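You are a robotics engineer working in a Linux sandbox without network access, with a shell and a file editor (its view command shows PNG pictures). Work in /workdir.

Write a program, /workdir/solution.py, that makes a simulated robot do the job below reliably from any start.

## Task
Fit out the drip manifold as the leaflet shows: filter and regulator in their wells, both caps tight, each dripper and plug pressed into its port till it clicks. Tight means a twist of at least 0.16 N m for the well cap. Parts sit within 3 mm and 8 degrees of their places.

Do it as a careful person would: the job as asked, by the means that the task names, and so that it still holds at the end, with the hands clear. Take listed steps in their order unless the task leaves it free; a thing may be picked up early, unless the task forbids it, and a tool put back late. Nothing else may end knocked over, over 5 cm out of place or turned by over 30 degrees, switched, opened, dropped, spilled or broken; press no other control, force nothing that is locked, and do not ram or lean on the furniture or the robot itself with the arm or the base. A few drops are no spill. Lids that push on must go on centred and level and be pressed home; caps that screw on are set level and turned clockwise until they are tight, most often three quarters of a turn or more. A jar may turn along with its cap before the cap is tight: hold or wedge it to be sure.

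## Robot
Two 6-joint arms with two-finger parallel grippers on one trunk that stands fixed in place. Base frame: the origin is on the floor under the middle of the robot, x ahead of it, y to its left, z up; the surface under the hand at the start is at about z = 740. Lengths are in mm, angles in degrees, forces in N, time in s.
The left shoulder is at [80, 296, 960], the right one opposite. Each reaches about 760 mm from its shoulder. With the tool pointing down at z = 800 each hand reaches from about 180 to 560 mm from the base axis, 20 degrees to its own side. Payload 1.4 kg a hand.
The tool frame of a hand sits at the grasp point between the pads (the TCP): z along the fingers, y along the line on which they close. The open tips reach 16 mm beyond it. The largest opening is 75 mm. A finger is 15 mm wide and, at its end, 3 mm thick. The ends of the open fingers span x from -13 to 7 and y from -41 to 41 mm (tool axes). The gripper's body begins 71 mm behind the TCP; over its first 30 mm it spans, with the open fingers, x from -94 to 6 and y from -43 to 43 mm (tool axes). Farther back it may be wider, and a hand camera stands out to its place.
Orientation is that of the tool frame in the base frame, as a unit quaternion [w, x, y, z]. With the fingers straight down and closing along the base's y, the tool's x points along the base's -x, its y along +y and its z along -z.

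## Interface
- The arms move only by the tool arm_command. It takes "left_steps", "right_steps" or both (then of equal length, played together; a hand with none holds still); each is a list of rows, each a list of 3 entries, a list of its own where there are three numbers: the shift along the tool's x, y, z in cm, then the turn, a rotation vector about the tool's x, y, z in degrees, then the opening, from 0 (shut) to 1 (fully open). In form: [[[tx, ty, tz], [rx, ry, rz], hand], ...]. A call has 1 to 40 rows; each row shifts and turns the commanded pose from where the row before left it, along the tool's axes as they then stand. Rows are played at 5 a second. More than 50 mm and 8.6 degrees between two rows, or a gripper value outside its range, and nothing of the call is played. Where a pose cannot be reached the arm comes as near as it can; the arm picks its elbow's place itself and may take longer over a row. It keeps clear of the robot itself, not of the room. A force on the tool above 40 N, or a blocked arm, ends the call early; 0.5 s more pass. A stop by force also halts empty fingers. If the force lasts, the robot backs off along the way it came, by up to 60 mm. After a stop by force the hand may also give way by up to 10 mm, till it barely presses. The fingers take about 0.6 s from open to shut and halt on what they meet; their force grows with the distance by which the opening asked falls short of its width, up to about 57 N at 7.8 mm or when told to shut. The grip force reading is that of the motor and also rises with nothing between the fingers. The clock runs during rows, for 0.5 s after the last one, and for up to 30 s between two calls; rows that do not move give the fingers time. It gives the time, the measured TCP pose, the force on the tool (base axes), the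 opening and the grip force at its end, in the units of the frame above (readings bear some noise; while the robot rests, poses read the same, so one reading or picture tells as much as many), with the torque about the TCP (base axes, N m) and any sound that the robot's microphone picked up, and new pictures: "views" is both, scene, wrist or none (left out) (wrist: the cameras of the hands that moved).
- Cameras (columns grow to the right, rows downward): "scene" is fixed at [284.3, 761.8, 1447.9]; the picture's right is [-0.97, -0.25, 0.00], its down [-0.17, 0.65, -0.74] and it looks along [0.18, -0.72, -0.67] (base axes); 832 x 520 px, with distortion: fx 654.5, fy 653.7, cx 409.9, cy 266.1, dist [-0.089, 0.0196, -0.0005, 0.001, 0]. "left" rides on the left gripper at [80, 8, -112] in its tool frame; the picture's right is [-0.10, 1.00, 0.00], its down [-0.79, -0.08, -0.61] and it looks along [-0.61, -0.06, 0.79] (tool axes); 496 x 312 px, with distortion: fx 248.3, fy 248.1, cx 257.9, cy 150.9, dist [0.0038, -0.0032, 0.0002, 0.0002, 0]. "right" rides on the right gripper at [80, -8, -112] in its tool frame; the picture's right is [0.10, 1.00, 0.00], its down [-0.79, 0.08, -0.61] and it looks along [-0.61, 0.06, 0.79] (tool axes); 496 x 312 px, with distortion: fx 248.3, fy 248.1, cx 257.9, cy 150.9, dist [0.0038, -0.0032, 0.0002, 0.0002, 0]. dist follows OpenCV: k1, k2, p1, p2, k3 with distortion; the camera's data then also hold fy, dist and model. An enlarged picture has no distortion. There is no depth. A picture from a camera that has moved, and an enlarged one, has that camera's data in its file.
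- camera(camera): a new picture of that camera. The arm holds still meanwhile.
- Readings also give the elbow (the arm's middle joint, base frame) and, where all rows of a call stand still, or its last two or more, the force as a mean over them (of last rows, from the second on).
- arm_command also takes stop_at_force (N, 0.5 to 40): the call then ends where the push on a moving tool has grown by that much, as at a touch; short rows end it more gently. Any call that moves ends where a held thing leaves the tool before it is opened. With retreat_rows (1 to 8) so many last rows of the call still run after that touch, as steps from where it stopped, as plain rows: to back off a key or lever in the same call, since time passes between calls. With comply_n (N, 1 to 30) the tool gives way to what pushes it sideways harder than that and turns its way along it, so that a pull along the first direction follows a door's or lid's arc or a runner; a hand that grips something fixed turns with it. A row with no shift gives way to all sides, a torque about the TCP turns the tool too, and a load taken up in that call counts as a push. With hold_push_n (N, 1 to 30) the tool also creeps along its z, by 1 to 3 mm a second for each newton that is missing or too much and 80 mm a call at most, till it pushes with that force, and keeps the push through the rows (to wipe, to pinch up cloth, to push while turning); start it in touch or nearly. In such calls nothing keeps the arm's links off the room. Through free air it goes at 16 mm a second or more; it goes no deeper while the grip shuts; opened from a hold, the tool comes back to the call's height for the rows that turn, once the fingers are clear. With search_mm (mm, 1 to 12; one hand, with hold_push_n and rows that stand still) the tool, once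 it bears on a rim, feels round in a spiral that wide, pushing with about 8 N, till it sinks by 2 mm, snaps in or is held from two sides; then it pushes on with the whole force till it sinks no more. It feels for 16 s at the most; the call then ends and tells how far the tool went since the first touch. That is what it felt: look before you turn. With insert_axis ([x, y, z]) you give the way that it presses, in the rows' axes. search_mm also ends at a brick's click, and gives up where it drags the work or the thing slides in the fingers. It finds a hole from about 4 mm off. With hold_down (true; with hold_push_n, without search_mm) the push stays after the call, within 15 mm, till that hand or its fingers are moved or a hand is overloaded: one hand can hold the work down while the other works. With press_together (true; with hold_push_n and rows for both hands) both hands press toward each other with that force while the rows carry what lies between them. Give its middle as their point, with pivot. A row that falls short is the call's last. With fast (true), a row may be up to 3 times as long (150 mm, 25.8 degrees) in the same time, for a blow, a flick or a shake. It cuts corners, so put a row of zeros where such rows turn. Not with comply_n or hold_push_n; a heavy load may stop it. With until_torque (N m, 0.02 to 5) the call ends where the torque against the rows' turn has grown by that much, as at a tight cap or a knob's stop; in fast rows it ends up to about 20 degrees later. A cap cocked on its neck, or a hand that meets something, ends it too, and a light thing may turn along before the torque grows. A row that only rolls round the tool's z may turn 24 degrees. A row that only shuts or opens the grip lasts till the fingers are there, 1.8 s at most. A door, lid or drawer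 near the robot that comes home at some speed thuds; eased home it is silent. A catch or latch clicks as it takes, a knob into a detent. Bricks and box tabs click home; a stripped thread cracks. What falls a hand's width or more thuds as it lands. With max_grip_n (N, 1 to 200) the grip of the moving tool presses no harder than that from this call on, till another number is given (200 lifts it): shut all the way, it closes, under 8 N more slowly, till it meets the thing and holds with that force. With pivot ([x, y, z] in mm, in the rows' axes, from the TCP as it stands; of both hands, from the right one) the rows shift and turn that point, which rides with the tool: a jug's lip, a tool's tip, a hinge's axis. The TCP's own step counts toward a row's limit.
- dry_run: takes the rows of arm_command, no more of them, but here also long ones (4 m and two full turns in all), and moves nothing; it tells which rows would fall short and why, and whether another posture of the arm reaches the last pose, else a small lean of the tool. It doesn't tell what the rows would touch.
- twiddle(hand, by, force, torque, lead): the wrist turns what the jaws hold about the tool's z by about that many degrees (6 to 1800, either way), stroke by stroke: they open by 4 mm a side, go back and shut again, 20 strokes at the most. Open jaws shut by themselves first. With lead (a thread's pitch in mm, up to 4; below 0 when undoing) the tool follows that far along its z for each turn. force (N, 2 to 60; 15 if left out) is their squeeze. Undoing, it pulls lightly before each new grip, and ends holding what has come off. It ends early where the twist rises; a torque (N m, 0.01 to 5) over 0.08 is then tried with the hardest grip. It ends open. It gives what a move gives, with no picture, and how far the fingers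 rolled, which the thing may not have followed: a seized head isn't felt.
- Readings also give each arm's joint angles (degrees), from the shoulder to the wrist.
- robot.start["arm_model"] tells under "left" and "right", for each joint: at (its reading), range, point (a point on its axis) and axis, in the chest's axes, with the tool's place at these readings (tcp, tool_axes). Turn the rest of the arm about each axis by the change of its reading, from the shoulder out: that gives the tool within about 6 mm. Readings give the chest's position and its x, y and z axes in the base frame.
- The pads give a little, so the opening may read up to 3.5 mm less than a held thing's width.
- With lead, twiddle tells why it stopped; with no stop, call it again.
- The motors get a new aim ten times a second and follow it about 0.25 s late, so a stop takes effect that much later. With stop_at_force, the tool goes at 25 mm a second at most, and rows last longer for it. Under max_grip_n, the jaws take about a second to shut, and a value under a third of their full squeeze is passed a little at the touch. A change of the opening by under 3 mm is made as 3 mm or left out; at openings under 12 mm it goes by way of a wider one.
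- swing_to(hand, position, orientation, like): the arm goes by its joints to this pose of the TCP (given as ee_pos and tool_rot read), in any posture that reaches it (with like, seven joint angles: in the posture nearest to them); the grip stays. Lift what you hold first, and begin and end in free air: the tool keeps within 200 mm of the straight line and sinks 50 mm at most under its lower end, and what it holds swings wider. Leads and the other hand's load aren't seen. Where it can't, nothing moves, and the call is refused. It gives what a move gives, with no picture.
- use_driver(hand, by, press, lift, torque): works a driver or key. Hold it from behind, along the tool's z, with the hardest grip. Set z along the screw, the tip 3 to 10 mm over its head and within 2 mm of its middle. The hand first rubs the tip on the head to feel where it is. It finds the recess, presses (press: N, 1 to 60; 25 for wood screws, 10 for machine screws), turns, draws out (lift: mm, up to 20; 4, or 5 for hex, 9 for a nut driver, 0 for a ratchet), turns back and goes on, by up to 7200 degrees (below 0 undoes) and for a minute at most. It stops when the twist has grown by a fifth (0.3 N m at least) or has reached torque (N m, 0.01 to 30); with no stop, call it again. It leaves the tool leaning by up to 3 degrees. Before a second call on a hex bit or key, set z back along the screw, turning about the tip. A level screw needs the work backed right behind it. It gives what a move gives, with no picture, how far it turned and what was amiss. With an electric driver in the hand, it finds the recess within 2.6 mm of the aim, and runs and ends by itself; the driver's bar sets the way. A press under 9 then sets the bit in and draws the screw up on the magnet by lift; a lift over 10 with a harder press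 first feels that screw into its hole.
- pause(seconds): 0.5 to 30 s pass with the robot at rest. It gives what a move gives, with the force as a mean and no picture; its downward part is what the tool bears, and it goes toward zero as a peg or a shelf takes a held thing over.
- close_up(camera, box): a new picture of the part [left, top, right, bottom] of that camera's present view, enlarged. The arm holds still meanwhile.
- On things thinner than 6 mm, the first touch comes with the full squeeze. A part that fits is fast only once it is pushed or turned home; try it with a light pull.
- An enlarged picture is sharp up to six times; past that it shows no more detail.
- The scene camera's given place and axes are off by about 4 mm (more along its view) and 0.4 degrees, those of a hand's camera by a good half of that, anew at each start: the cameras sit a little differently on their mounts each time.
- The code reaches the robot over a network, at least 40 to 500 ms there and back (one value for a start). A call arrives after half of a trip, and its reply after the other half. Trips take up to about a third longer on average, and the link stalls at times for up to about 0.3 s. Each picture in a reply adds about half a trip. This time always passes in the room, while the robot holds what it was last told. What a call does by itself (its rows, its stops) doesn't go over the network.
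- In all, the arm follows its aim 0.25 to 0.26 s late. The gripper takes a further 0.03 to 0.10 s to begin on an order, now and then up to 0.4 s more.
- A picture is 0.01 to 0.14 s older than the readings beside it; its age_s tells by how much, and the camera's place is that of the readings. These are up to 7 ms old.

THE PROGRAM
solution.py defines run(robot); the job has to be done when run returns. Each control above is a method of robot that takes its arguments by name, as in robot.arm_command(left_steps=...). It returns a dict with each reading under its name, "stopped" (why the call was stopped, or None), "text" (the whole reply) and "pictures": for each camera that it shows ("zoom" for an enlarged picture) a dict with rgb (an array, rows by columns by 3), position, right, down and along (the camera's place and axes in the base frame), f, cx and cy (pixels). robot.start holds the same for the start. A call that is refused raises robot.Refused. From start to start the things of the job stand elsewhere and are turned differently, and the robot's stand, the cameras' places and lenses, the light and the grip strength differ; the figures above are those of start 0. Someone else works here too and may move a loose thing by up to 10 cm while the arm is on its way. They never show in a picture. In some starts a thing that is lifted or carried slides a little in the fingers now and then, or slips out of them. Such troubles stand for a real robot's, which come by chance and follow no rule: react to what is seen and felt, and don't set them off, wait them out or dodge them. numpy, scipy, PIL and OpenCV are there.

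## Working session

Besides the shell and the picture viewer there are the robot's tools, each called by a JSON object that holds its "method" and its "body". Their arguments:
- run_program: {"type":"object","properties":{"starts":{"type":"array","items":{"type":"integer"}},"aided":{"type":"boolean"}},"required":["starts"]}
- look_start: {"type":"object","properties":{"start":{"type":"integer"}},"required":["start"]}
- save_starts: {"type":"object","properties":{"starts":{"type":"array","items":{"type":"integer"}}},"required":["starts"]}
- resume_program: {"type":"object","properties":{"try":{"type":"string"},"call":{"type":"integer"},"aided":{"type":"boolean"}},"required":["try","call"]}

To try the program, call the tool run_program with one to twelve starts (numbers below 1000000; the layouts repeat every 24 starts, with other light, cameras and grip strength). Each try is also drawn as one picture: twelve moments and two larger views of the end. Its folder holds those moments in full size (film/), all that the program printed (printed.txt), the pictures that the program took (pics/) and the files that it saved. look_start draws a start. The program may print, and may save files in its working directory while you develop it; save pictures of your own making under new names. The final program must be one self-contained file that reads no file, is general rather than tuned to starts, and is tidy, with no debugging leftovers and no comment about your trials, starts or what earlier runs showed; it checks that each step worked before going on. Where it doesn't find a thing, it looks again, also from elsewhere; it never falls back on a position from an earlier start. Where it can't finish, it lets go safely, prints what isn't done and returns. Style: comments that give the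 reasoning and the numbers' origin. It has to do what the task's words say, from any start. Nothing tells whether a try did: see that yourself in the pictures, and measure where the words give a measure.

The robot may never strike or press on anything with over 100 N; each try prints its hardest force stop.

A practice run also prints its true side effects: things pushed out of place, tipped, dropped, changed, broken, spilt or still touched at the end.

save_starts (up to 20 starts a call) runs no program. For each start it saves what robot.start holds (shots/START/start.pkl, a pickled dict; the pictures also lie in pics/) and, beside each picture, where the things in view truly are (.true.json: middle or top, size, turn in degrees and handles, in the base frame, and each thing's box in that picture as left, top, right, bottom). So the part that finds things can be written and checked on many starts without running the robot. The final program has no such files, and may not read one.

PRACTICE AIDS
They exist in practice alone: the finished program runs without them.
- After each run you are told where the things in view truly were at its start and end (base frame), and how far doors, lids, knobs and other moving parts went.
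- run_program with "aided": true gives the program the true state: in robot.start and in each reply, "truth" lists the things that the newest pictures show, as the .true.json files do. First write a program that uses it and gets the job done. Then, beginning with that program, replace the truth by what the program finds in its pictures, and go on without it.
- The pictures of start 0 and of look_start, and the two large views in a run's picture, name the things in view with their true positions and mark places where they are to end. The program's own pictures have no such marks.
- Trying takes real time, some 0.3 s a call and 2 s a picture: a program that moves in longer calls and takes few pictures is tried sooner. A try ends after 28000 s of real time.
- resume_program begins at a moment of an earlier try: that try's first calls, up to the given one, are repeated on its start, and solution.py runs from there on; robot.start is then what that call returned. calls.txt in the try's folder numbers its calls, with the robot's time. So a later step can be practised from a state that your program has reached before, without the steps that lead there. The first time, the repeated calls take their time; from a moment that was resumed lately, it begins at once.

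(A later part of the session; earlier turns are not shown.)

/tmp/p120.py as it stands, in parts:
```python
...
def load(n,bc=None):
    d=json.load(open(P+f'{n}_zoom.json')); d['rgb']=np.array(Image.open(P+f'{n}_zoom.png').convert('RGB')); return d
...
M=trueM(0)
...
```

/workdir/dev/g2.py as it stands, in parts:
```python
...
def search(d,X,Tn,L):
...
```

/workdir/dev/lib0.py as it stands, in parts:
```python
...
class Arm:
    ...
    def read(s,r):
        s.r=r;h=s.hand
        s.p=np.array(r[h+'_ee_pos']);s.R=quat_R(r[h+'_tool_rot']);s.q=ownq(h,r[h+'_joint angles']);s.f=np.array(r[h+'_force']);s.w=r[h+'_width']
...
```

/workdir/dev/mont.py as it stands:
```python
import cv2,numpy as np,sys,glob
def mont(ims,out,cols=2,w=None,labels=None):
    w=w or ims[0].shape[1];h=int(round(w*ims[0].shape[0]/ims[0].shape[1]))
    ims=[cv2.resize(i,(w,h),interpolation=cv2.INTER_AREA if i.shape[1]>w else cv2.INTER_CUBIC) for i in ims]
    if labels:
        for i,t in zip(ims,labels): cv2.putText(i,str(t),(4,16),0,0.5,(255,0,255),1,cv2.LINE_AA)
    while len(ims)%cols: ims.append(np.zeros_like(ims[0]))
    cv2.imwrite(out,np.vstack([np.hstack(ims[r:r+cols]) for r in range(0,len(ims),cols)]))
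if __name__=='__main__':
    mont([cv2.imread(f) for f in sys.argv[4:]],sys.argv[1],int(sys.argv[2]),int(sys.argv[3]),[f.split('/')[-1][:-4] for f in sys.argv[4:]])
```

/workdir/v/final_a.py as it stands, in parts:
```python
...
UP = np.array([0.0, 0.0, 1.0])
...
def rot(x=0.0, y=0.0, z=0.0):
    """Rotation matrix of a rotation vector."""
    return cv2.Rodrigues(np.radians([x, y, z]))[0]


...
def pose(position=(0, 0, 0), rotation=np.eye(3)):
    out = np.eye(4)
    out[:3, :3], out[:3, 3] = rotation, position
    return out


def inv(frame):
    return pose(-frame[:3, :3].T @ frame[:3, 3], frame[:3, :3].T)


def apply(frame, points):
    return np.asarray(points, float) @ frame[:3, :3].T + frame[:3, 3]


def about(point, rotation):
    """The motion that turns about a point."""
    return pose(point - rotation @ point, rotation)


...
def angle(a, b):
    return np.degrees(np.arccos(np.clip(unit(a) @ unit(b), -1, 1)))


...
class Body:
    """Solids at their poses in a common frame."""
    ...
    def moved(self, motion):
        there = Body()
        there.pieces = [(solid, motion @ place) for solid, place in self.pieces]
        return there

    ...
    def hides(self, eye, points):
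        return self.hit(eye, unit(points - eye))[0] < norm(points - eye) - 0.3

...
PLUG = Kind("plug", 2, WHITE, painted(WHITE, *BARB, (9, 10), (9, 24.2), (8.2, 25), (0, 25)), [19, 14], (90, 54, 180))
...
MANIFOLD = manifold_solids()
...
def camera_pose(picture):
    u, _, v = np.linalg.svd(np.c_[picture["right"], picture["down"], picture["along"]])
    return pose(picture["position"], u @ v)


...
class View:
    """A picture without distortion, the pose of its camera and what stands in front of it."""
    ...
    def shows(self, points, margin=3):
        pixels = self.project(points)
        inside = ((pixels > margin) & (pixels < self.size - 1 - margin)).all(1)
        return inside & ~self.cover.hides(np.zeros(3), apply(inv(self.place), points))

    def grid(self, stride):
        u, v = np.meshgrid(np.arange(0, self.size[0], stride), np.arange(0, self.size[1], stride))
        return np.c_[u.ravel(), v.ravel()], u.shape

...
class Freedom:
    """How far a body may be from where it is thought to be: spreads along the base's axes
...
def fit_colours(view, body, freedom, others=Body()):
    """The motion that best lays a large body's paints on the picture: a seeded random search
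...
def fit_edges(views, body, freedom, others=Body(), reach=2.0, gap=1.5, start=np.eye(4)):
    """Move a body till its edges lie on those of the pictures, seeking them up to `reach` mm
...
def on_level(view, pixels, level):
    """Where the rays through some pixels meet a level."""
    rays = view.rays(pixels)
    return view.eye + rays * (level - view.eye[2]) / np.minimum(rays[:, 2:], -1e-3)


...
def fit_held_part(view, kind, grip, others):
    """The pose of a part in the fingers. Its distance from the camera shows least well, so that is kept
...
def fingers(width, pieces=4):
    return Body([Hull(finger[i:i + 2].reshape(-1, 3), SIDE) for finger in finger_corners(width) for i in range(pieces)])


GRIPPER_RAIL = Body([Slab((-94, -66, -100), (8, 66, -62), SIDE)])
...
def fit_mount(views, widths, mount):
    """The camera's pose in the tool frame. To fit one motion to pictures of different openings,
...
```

```bash
cd /workdir && export OMP_NUM_THREADS=1 OPENBLAS_NUM_THREADS=1 && python - <<'EOF'
s=open('/tmp/p120.py').read().split('ims=[]')[0]
exec(s)
pairs=[(959,960),(969,970),(974,975),(983,984),(988,989),(1012,1013),(1017,1018),(1021,1022),(1033,1034),(1038,1039),(1047,1048)]
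V=[]
for a,b in pairs:
    d=load(b); v=View(d,camera_pose(d),bc,(fingers(16.3)+GRIPPER_RAIL).moved(inv(mount)))
    B=Body(MANIFOLD,M)+others; F=Freedom(apply(M,(-26,-108,50)),12,3.5)
    st=fit_colours(v,B,F); mo,q=fit_edges([v],Body(MANIFOLD,M),F,others,3,2.5,st); v.place=inv(mo)@v.place
    w=View(load(a),mount,bc,v.cover); w.shaded=True; V.append((a,w,v.place@inv(mount)))
for h in (38,41.3,44,47,50):
    g=inv(V[1][2])@M@pose((-26-(h-41.3)*.3,-108,h)); o=[]
    for a,w,T in V:
        f=fit_held_part(w,PLUG,g,(Body(MANIFOLD,M)+others).moved(inv(T))); g=f.place
        o.append('%d:%.1f(%.0f,q%.2f)'%(a,789.4-(T@g)[2,3],angle((T@g)[:3,2],UP),f.quality))
    print(h,' '.join(o))
EOF
```

```text
[113. 103.  85.]
38 959:-13.3(7,q0.71) 969:9.0(6,q0.69) 974:-9.8(6,q0.71) 983:8.8(6,q0.71) 988:-6.7(7,q0.75) 1012:9.0(5,q0.74) 1017:-4.8(7,q0.78) 1021:-4.6(7,q0.74) 1033:8.6(5,q0.77) 1038:-7.1(7,q0.75) 1047:8.8(5,q0.74)
41.3 959:-16.1(7,q0.73) 969:6.2(5,q0.71) 974:-12.5(6,q0.77) 983:6.2(5,q0.73) 988:-9.3(6,q0.76) 1012:6.4(5,q0.75) 1017:-7.3(7,q0.80) 1021:-7.1(6,q0.73) 1033:6.2(5,q0.75) 1038:-9.5(6,q0.77) 1047:6.4(4,q0.71)
44 959:-15.4(7,q0.72) 969:6.9(5,q0.74) 974:-11.8(6,q0.77) 983:6.8(5,q0.71) 988:-8.7(6,q0.77) 1012:7.1(5,q0.72) 1017:-6.6(7,q0.80) 1021:-6.5(7,q0.76) 1033:6.8(5,q0.76) 1038:-8.9(6,q0.78) 1047:7.0(5,q0.73)
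47 959:-16.2(6,q0.73) 969:6.2(5,q0.72) 974:-12.5(6,q0.77) 983:6.2(5,q0.73) 988:-9.3(6,q0.77) 1012:6.4(5,q0.74) 1017:-7.3(7,q0.80) 1021:-7.1(6,q0.72) 1033:6.2(5,q0.75) 1038:-9.5(6,q0.77) 1047:6.4(4,q0.71)
50 959:-15.8(6,q0.72) 969:6.5(5,q0.74) 974:-12.2(6,q0.77) 983:6.5(5,q0.72) 988:-9.0(6,q0.77) 1012:6.7(5,q0.74) 1017:-7.0(7,q0.81) 1021:-6.8(6,q0.74) 1033:6.5(5,q0.75) 1038:-9.2(6,q0.75) 1047:6.6(4,q0.72)
```

```bash
cd /workdir && export OMP_NUM_THREADS=1 OPENBLAS_NUM_THREADS=1 && cat > /tmp/q120.py <<'EOF'
s=open('/tmp/p120.py').read().split('ims=[]')[0]
exec(s)
calls=[l.split() for l in open('runs/032_start120/calls.txt') if l[0].isdigit()]
cu=[int(c[0]) for c in calls if c[3]=='close_up']
z=sorted(glob.glob(P+'*_zoom.png'),key=lambda f:int(f.split('/')[-1].split('_')[0]))
name={c:f.split('/')[-1].split('_')[0] for c,f in zip(cu,z)}
ws=(15,75,30,60,15,75);cols=[]
for c,w in zip(range(27,38,2),ws):
    d=load(name[c]);v=View(d,camera_pose(d),np.ones(3),(fingers(w)+GRIPPER_RAIL).moved(inv(mount)))
    px=v.grid(6)[0];pt=on_level(v,px,740);bare=(abs(pt[:,:2]-(450,0))<(230,480)).all(1)&v.shows(pt)&~Body(MANIFOLD,M).hides(v.eye,pt)
    cols.append(v.rgb[px[bare,1],px[bare,0]])
bc=np.median(np.vstack(cols),0);print(bc)
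mount=fit_mount([View(load(name[c]),mount,bc) for c in range(27,38,2)],ws,mount);print(mount[:3,3])
pairs=[(959,960),(969,970),(974,975),(983,984),(988,989),(1012,1013),(1017,1018),(1021,1022),(1033,1034),(1038,1039),(1047,1048)]
V=[]
for a,b in pairs:
    d=load(b); v=View(d,camera_pose(d),bc,(fingers(16.3)+GRIPPER_RAIL).moved(inv(mount)))
    B=Body(MANIFOLD,M)+others; F=Freedom(apply(M,(-26,-108,50)),12,3.5)
    st=fit_colours(v,B,F); mo,q=fit_edges([v],Body(MANIFOLD,M),F,others,3,2.5,st); v.place=inv(mo)@v.place
    w=View(load(a),mount,bc,v.cover); w.shaded=True; V.append((a,w,v.place@inv(mount)))
    print(a,w.f,w.centre,end=' | ')
print()
def seq():
  for h in (35,38,41.3,44,47,50):
   for t in (0,5):
    g=inv(V[1][2])@M@pose((-26-(h-41.3)*.3,-108,h))@about(18*UP,rot(y=t)); o=[]
    for a,w,T in V:
        f=fit_held_part(w,PLUG,g,(Body(MANIFOLD,M)+others).moved(inv(T))); g=f.place
        o.append('%.1f(%.0f)'%(789.4-(V[1][2]@g)[2,3],angle((T@g)[:3,2],UP)))
    print(h,t,' '.join(o))
if __name__=='__main__': seq()
EOF
python /tmp/q120.py
```

```text
[113. 103.  85.]
[127.51 116.85  95.17]
[  76.69   -7.6  -111.6 ]
959 991.4 [241.6 263.2] | 969 991.4 [243.6 263.2] | 974 991.4 [243.6 263.2] | 983 991.4 [243.6 263.2] | 988 991.4 [243.6 263.2] | 1012 991.4 [243.6 263.2] | 1017 991.4 [243.6 263.2] | 1021 979.0 [243.7 263.8] | 1033 991.4 [243.6 263.2] | 1038 991.4 [243.6 263.2] | 1047 991.4 [243.6 263.2] | 
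35 0 6.2(6) 6.2(5) 6.2(6) 6.2(5) 6.2(6) 6.2(5) 6.2(6) 6.2(6) 6.2(5) 6.2(6) 6.2(4)
35 5 6.2(6) 6.2(5) 6.1(6) 6.2(5) 6.2(6) 6.2(5) 6.2(7) 6.2(6) 6.2(5) 6.2(6) 6.2(4)
38 0 5.4(6) 5.4(4) 5.4(5) 5.5(5) 5.5(6) 5.5(4) 5.6(6) 5.7(6) 5.7(5) 5.7(6) 5.7(4)
38 5 8.9(6) 9.0(5) 8.9(6) 8.9(6) 8.8(7) 8.8(5) 8.7(7) 8.7(7) 8.6(5) 8.6(7) 8.6(5)
41.3 0 6.1(7) 6.2(5) 6.1(6) 6.2(5) 6.2(6) 6.2(5) 6.2(6) 6.2(6) 6.2(5) 6.2(6) 6.2(4)
41.3 5 7.8(6) 7.7(5) 7.7(6) 7.7(6) 7.8(7) 7.9(5) 7.9(7) 8.0(7) 8.1(5) 8.1(7) 8.2(5)
44 0 6.5(6) 6.5(5) 6.4(6) 6.4(5) 6.4(6) 6.4(5) 6.4(6) 6.4(6) 6.4(5) 6.4(6) 6.4(4)
44 5 5.2(7) 5.2(5) 5.2(6) 5.3(5) 6.6(6) 6.5(4) 6.4(7) 6.5(6) 6.4(5) 6.4(6) 6.4(4)
47 0 6.1(6) 6.1(5) 6.1(6) 6.1(5) 6.1(6) 6.1(5) 6.1(7) 6.1(6) 6.1(5) 6.1(6) 6.1(4)
47 5 4.4(5) 4.4(3) 4.4(5) 4.5(4) 4.5(5) 4.6(4) 4.6(6) 4.7(6) 4.8(4) 4.8(6) 4.9(4)
50 0 6.4(6) 6.4(5) 6.4(6) 6.4(5) 6.4(6) 6.3(5) 6.3(6) 6.4(6) 6.4(5) 6.3(6) 6.3(4)
50 5 6.6(7) 6.5(5) 6.5(6) 6.5(5) 6.5(6) 6.4(5) 6.4(7) 6.4(6) 6.4(5) 6.4(6) 6.4(4)
```

```bash
cd /workdir && for s in 124 134; do awk '{$1="";$2="";print}' runs/032_start$s/calls.txt | sort | uniq -c; python - <<EOF
import glob,json
calls=[l.split() for l in open('runs/032_start$s/calls.txt') if l[0].isdigit()]
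z=sorted(glob.glob('runs/032_start$s/pics/*_zoom.png'),key=lambda f:int(f.split('/')[-1].split('_')[0]))
o=[];n=0;k=0
for c in calls[:760]:
    if c[3]=='arm_command': n+=1;continue
    if n: o.append(str(n));n=0
    if c[3]=='swing_to': o.append('S@'+c[1].split('.')[0])
    else: o.append('p'+z[k].split('/')[-1].split('_')[0]);k+=1
print(' '.join(o))
EOF
done
```

```text
    793   s arm_command
    145   s close_up
     30   s swing_to
S@1 2 S@13 1 p008 p009 p010 p011 p013 p014 p015 p017 p018 p020 p021 p022 p024 p025 p026 p028 p029 p030 2 p034 1 p037 1 p040 1 p043 1 p046 1 p049 3 p055 1 p058 1 p060 1 p063 1 p065 1 p068 3 p074 1 p076 p078 1 p081 6 p089 2 p092 p093 13 p109 p110 3 S@248 1 p117 1 p120 9 S@273 1 p133 1 p135 1 p138 5 p144 2 p148 p149 4 p154 p155 3 S@326 1 p162 1 p165 6 p173 2 p176 p177 3 p181 p182 3 S@387 1 p189 158 S@706 p360 1 p362 5 p368 2 p372 p373 4 p378 p379 3 S@757 1 p385 160 S@1078 p554 1 p556 6 p563 2 p566 p567 6 p575 p576 3 S@1137 1 p582 12 S@1168 p596 1 p598 1 p601 p602 1 p604 7 p612 6 S@1222 p620 1 p622 7 p631 2 p634 p635 18 p654 p655 3 S@1294 1 p661 12 S@1323 p676 1 p678 6 p685 2 p688 p689 16 p707 p708 3 S@1392 1 p714 12 S@1419 p728 1 p730 4 S@1437 1 p737 7 p746 7 S@1486 p755 2 p758 9 p768 3 p773 p774 5 p780 3 S@1550 1 p786 12 S@1578 p800 1 p802 12 p816 2 p819 p820
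    832   s arm_command
    146   s close_up
     29   s swing_to
S@0 1 S@7 2 p008 p009 p010 p011 p013 p014 p015 p016 p018 p019 p020 p022 p023 p024 p026 p027 p028 p029 1 p033 1 p036 1 p039 1 p042 1 p045 1 p048 3 p054 1 p056 1 p059 1 p061 1 p064 1 p066 1 p069 p070 7 p079 2 p083 p084 5 p091 p092 3 S@191 1 p098 1 p101 14 S@218 1 p120 1 p122 1 p125 9 p136 2 p139 p140 5 p147 p148 3 S@268 1 p155 1 p158 5 p164 2 p168 p169 5 p175 p176 3 S@323 1 p183 154 S@593 p350 1 p352 5 p358 2 p362 p363 10 p374 p375 3 S@642 1 p381 165 S@929 p555 2 p559 1 p561 p562 1 p564 11 p576 2 p580 p581 14 p596 p597 3 S@1026 3 p605 15 S@1069 p623 2 p626 6 p633 6 S@1120 p642 1 p644 9 p654 2 p657 p658 4 p663 p664 3 S@1171 1 p671 13 S@1197 p686 4 p691 3 p696 p697 2 p700 7 p708 2 p711 p712 7 p720 p721 3 S@1304 4 p731 18 S@1352 p751 1 p753 p754 5 p761 6 S@1392 p769 1 p771 13 p785 2 p788 p789 5 p795 3 S@1444 3 p804
```

```bash
cd /workdir && for f in runs/02[4-9]_start*/log.txt runs/03[01]_start*/log.txt; do grep -h -E "sits .* (filter|regulator)|PRESS (filter|regulator)" $f | sed -E 's/^[0-9.]+ #[0-9]+ +//' | awk -v f=$f '{print substr(f,6,12), $0}'; done > /tmp/w.txt; grep -B1 -A2 PRESS /tmp/w.txt | cut -c1-130 | head -70; python - <<'EOF'
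import re,numpy as np,collections
H=collections.defaultdict(list)
for l in open('/tmp/w.txt'):
    m=re.search(r'sits True (\w+) q .*?\[([^\]]*)\].*TRUE \[[^,]*,[^,]*, ([\d.]+)\]',l)
    if m: H[m[1],m[3]].append(float(m[2].split()[2]))
for k in sorted(H): print(k,len(H[k]),np.percentile(H[k],[0,25,50,75,90,100]).round(1))
EOF
rm -f v/a.jpg; python dev/mont.py v/a.jpg 3 470 runs/032_start124/pics/{117,120,133}_zoom.png runs/032_start134/pics/{098,101,120}_zoom.png
```

```text
024_start16/  198.1 #79   sits True filter q 0.83 e 73 [0.4 0.2 8.2] tilt 0.9 TRUE [481.0, 168.0, 801.0] y-21 t1 o035
024_start16/  198.1 #79 PRESS filter
024_start16/  201.4 #81   sits True filter q 0.83 e 85 [0.4 0.2 8.4] tilt 0.7 TRUE [481.0, 168.0, 801.0] y-21 t1 o037
024_start16/  223.3 #96   sits True filter q 0.73 e 68 [ 0.1 -0.   2. ] tilt 0.6 TRUE [481.0, 168.0, 793.0] y-21 t0 o039
--
024_start2/l  178.1 #78   sits True filter q 0.76 e 86 [ 0.7  0.7 32. ] tilt 2.4 TRUE [480.0, 68.0, 825.0] y108 t3 o034
024_start2/l  178.1 #78 PRESS filter
024_start2/l  181.4 #80   sits True filter q 0.72 e 98 [ 0.3  0.8 32.1] tilt 2.5 TRUE [480.0, 68.0, 825.0] y108 t3 o036
024_start2/l  203.0 #96   sits True filter q 0.76 e 74 [ 0.7 -0.3  1.3] tilt 1.7 TRUE [480.0, 68.0, 794.0] y108 t2 o038
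--
024_start7/l  178.6 #76   sits True filter q 0.78 e 80 [ 0.2  0.  12.1] tilt 0.4 TRUE [481.0, 168.0, 805.0] y-48 t1 o035
024_start7/l  178.6 #76 PRESS filter
024_start7/l  181.9 #78   sits True filter q 0.79 e 90 [ 0.1 -0.  12.3] tilt 0.3 TRUE [481.0, 168.0, 805.0] y-48 t1 o037
024_start7/l  207.6 #97   sits True filter q 0.86 e 82 [ 1.4 -0.3  1.1] tilt 3.2 TRUE [480.0, 168.0, 794.0] y-48 t3 o039
--
025_start11/  274.1 #109   sits True filter q 0.79 e 86 [ 0.7  0.5 12.5] tilt 1.2 TRUE [480.0, 318.0, 806.0] y135 t1 o041
025_start11/  274.1 #109 PRESS filter
025_start11/  277.3 #111   sits True filter q 0.83 e 91 [ 0.5  0.7 12.5] tilt 1.2 TRUE [480.0, 318.0, 806.0] y135 t1 o043
025_start11/  300.2 #130   sits True filter q 0.76 e 73 [0.1 0.  1.1] tilt 0.3 TRUE [481.0, 318.0, 793.0] y135 t0 o045
--
025_start14/  188.4 #79   sits True filter q 0.90 e 83 [0.1 0.3 5.4] tilt 0.6 TRUE [479.0, 218.0, 799.0] y129 t0 o034
025_start14/  188.4 #79 PRESS filter
025_start14/  191.3 #81   sits True filter q 0.91 e 81 [0.2 0.1 5.5] tilt 0.8 TRUE [479.0, 218.0, 799.0] y129 t0 o036
025_start14/  212.8 #98   sits True filter q 0.73 e 80 [-0.1  0.   1.5] tilt 0.4 TRUE [481.0, 217.0, 793.0] y129 t0 o038
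--
025_start2/l  256.3 #107   sits True filter q 0.68 e 87 [ 0.5  1.1 32.5] tilt 3.3 TRUE [480.0, 67.0, 825.0] y107 t3 o037
025_start2/l  256.3 #107 PRESS filter
025_start2/l  259.7 #109   sits True filter q 0.75 e 90 [-0.1  1.1 32.1] tilt 3.5 TRUE [480.0, 67.0, 825.0] y107 t3 o039
025_start2/l  287.3 #130   sits True filter q 0.90 e 80 [ 0.9 -0.9  1.2] tilt 2.8 TRUE [480.0, 68.0, 794.0] y107 t3 o041
--
026_start48/  257.2 #115   sits True filter q 0.91 e 80 [ 0.2 -0.   2.7] tilt 0.7 TRUE [479.0, 218.0, 796.0] y-134 t0 o043
026_start48/  257.2 #115 PRESS filter
026_start48/  260.2 #117   sits True filter q 0.90 e 87 [0.4 0.1 2.5] tilt 1.0 TRUE [479.0, 218.0, 796.0] y-134 t0 o045
026_start48/  281.0 #133   sits True filter q 0.81 e 84 [ 0.3 -0.1  1.1] tilt 0.8 TRUE [480.0, 218.0, 793.0] y-134 t0 o047
--
026_start50/  279.3 #98   sits True filter q 0.72 e 86 [ 0.4  1.2 27.4] tilt 3.8 TRUE [480.0, 66.0, 819.0] y108 t4 o037
026_start50/  279.3 #98 PRESS filter
026_start50/  283.4 #100   sits False filter q 0.41 e 37 [ 0.2  0.2 27.7] tilt 2.9 TRUE [480.0, 66.0, 819.0] y108 t4 o039
026_start50/  287.4 #102   sits True filter q 0.75 e 86 [ 0.4  1.2 27.4] tilt 3.8 TRUE [480.0, 66.0, 819.0] y108 t4 o041
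026_start50/  290.1 #104   sits True filter q 0.72 e 90 [ 0.4  1.1 27.5] tilt 3.8 TRUE [480.0, 66.0, 819.0] y108 t4 o043
026_start50/  290.1 #104 PRESS filter
026_start50/  293.9 #106   sits False filter q 0.44 e 46 [ 0.2  0.3 27.7] tilt 3.0 TRUE [480.0, 66.0, 819.0] y108 t4 o045
026_start50/  297.8 #108   sits True filter q 0.77 e 89 [ 0.4  1.1 27.5] tilt 3.7 TRUE [480.0, 66.0, 819.0] y108 t4 o047
026_start50/  300.5 #110   sits True filter q 0.73 e 90 [ 0.4  1.1 27.5] tilt 3.8 TRUE [480.0, 66.0, 819.0] y108 t4 o049
026_start50/  300.5 #110 PRESS filter
026_start50/  304.5 #112   sits False filter q 0.45 e 51 [ 0.2  0.4 27.6] tilt 3.1 TRUE [480.0, 66.0, 819.0] y108 t4 o051
026_start50/  308.4 #114   sits True filter q 0.73 e 86 [ 0.4  1.1 27.4] tilt 3.7 TRUE [480.0, 66.0, 819.0] y108 t4 o053
026_start50/  311.1 #116   sits True filter q 0.74 e 88 [ 0.4  1.  27.5] tilt 3.7 TRUE [480.0, 66.0, 819.0] y108 t4 o055
026_start50/  311.1 #116 PRESS filter
026_start50/  315.2 #118   sits False filter q 0.42 e 40 [ 0.3  0.3 27.6] tilt 3.0 TRUE [480.0, 66.0, 819.0] y108 t4 o057
026_start50/  319.4 #120   sits True filter q 0.75 e 90 [ 0.4  1.2 27.5] tilt 3.8 TRUE [480.0, 66.0, 819.0] y108 t4 o059
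026_start50/  322.1 #122   sits True filter q 0.73 e 87 [ 0.4  1.1 27.5] tilt 3.8 TRUE [480.0, 66.0, 819.0] y108 t4 o061
026_start50/  322.1 #122 PRESS filter
026_start50/  326.0 #124   sits False filter q 0.39 e 20 [ 0.3  0.1 27.7] tilt 2.7 TRUE [480.0, 66.0, 819.0] y108 t4 o063
026_start50/  329.9 #126   sits True filter q 0.72 e 87 [ 0.4  1.1 27.5] tilt 3.8 TRUE [480.0, 66.0, 819.0] y108 t4 o065
026_start50/  332.7 #128   sits True filter q 0.69 e 85 [ 0.5  1.1 27.5] tilt 3.7 TRUE [480.0, 66.0, 819.0] y108 t4 o067
026_start50/  332.7 #128 PRESS filter
026_start50/  336.6 #130   sits False filter q 0.39 e 30 [ 0.4  0.1 27.8] tilt 2.9 TRUE [480.0, 66.0, 819.0] y108 t4 o069
026_start52/  190.8 #81   sits True filter q 0.74 e 79 [0.1 0.2 0.9] tilt 0.7 TRUE [529.0, -220.0, 793.0] y81 t0 o035
--
026_start55/  206.2 #78   sits True filter q 0.82 e 84 [ 0.1  0.1 10.7] tilt 0.1 TRUE [480.0, 168.0, 804.0] y-159 t0 o036
026_start55/  206.2 #78 PRESS filter
026_start55/  209.6 #80   sits True filter q 0.81 e 91 [ 0.1  0.2 10.6] tilt 0.1 TRUE [480.0, 168.0, 804.0] y-159 t0 o038
026_start55/  242.2 #103   sits True filter q 0.74 e 76 [ 0.4 -0.   1.1] tilt 0.7 TRUE [481.0, 168.0, 794.0] y-159 t1 o040
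--
026_start69/  256.0 #90   sits True filter q 0.74 e 83 [ 0.1 -0.  13. ] tilt 0.4 TRUE [480.0, 17.0, 806.0] y-100 t1 o037
026_start69/  256.0 #90 PRESS filter
026_start69/  259.7 #92   sits True filter q 0.80 e 92 [ 0.1 -0.1 13.5] tilt 0.4 TRUE [480.0, 17.0, 806.0] y-100 t1 o039
026_start69/  290.2 #115   sits True filter q 0.77 e 85 [ 0.3 -0.2  1.2] tilt 0.4 TRUE [481.0, 17.0, 793.0] y-100 t1 o041
--
('filter', '793.0') 42 [0.1 0.5 0.8 1.1 1.5 2.1]
('filter', '794.0') 16 [0.6 1.1 1.1 1.3 1.4 1.4]
('filter', '796.0') 2 [2.5 2.6 2.6 2.7 2.7 2.7]
('filter', '798.0') 6 [5.3 5.6 6.  6.  6.2 6.3]
('filter', '799.0') 6 [5.4 5.8 6.6 6.9 7.  7. ]
('filter', '800.0') 2 [7.4 7.4 7.4 7.5 7.5 7.5]
('filter', '801.0') 4 [8.2 8.4 8.6 8.9 9.  9. ]
('filter', '802.0') 2 [9.3 9.3 9.3 9.3 9.3 9.3]
('filter', '803.0') 2 [10.7 10.8 10.8 10.8 10.9 10.9]
('filter', '804.0') 4 [10.6 10.7 11.  11.3 11.3 11.3]
('filter', '805.0') 4 [12.1 12.2 12.6 13.1 13.2 13.3]
('filter', '806.0') 4 [12.5 12.5 12.8 13.1 13.4 13.5]
('filter', '808.0') 2 [16.1 16.1 16.1 16.1 16.1 16.1]
('filter', '809.0') 4 [16.3 16.6 17.  17.2 17.3 17.4]
('filter', '810.0') 2 [17.9 17.9 18.  18.  18.  18. ]
('filter', '815.0') 2 [22.  22.1 22.2 22.2 22.3 22.3]
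('filter', '819.0') 13 [26.8 27.4 27.5 27.5 27.5 27.5]
('filter', '825.0') 4 [32.  32.1 32.1 32.2 32.4 32.5]
('regulator', '793.0') 56 [-0.4 -0.1  0.   0.4  0.6  1.1]
```

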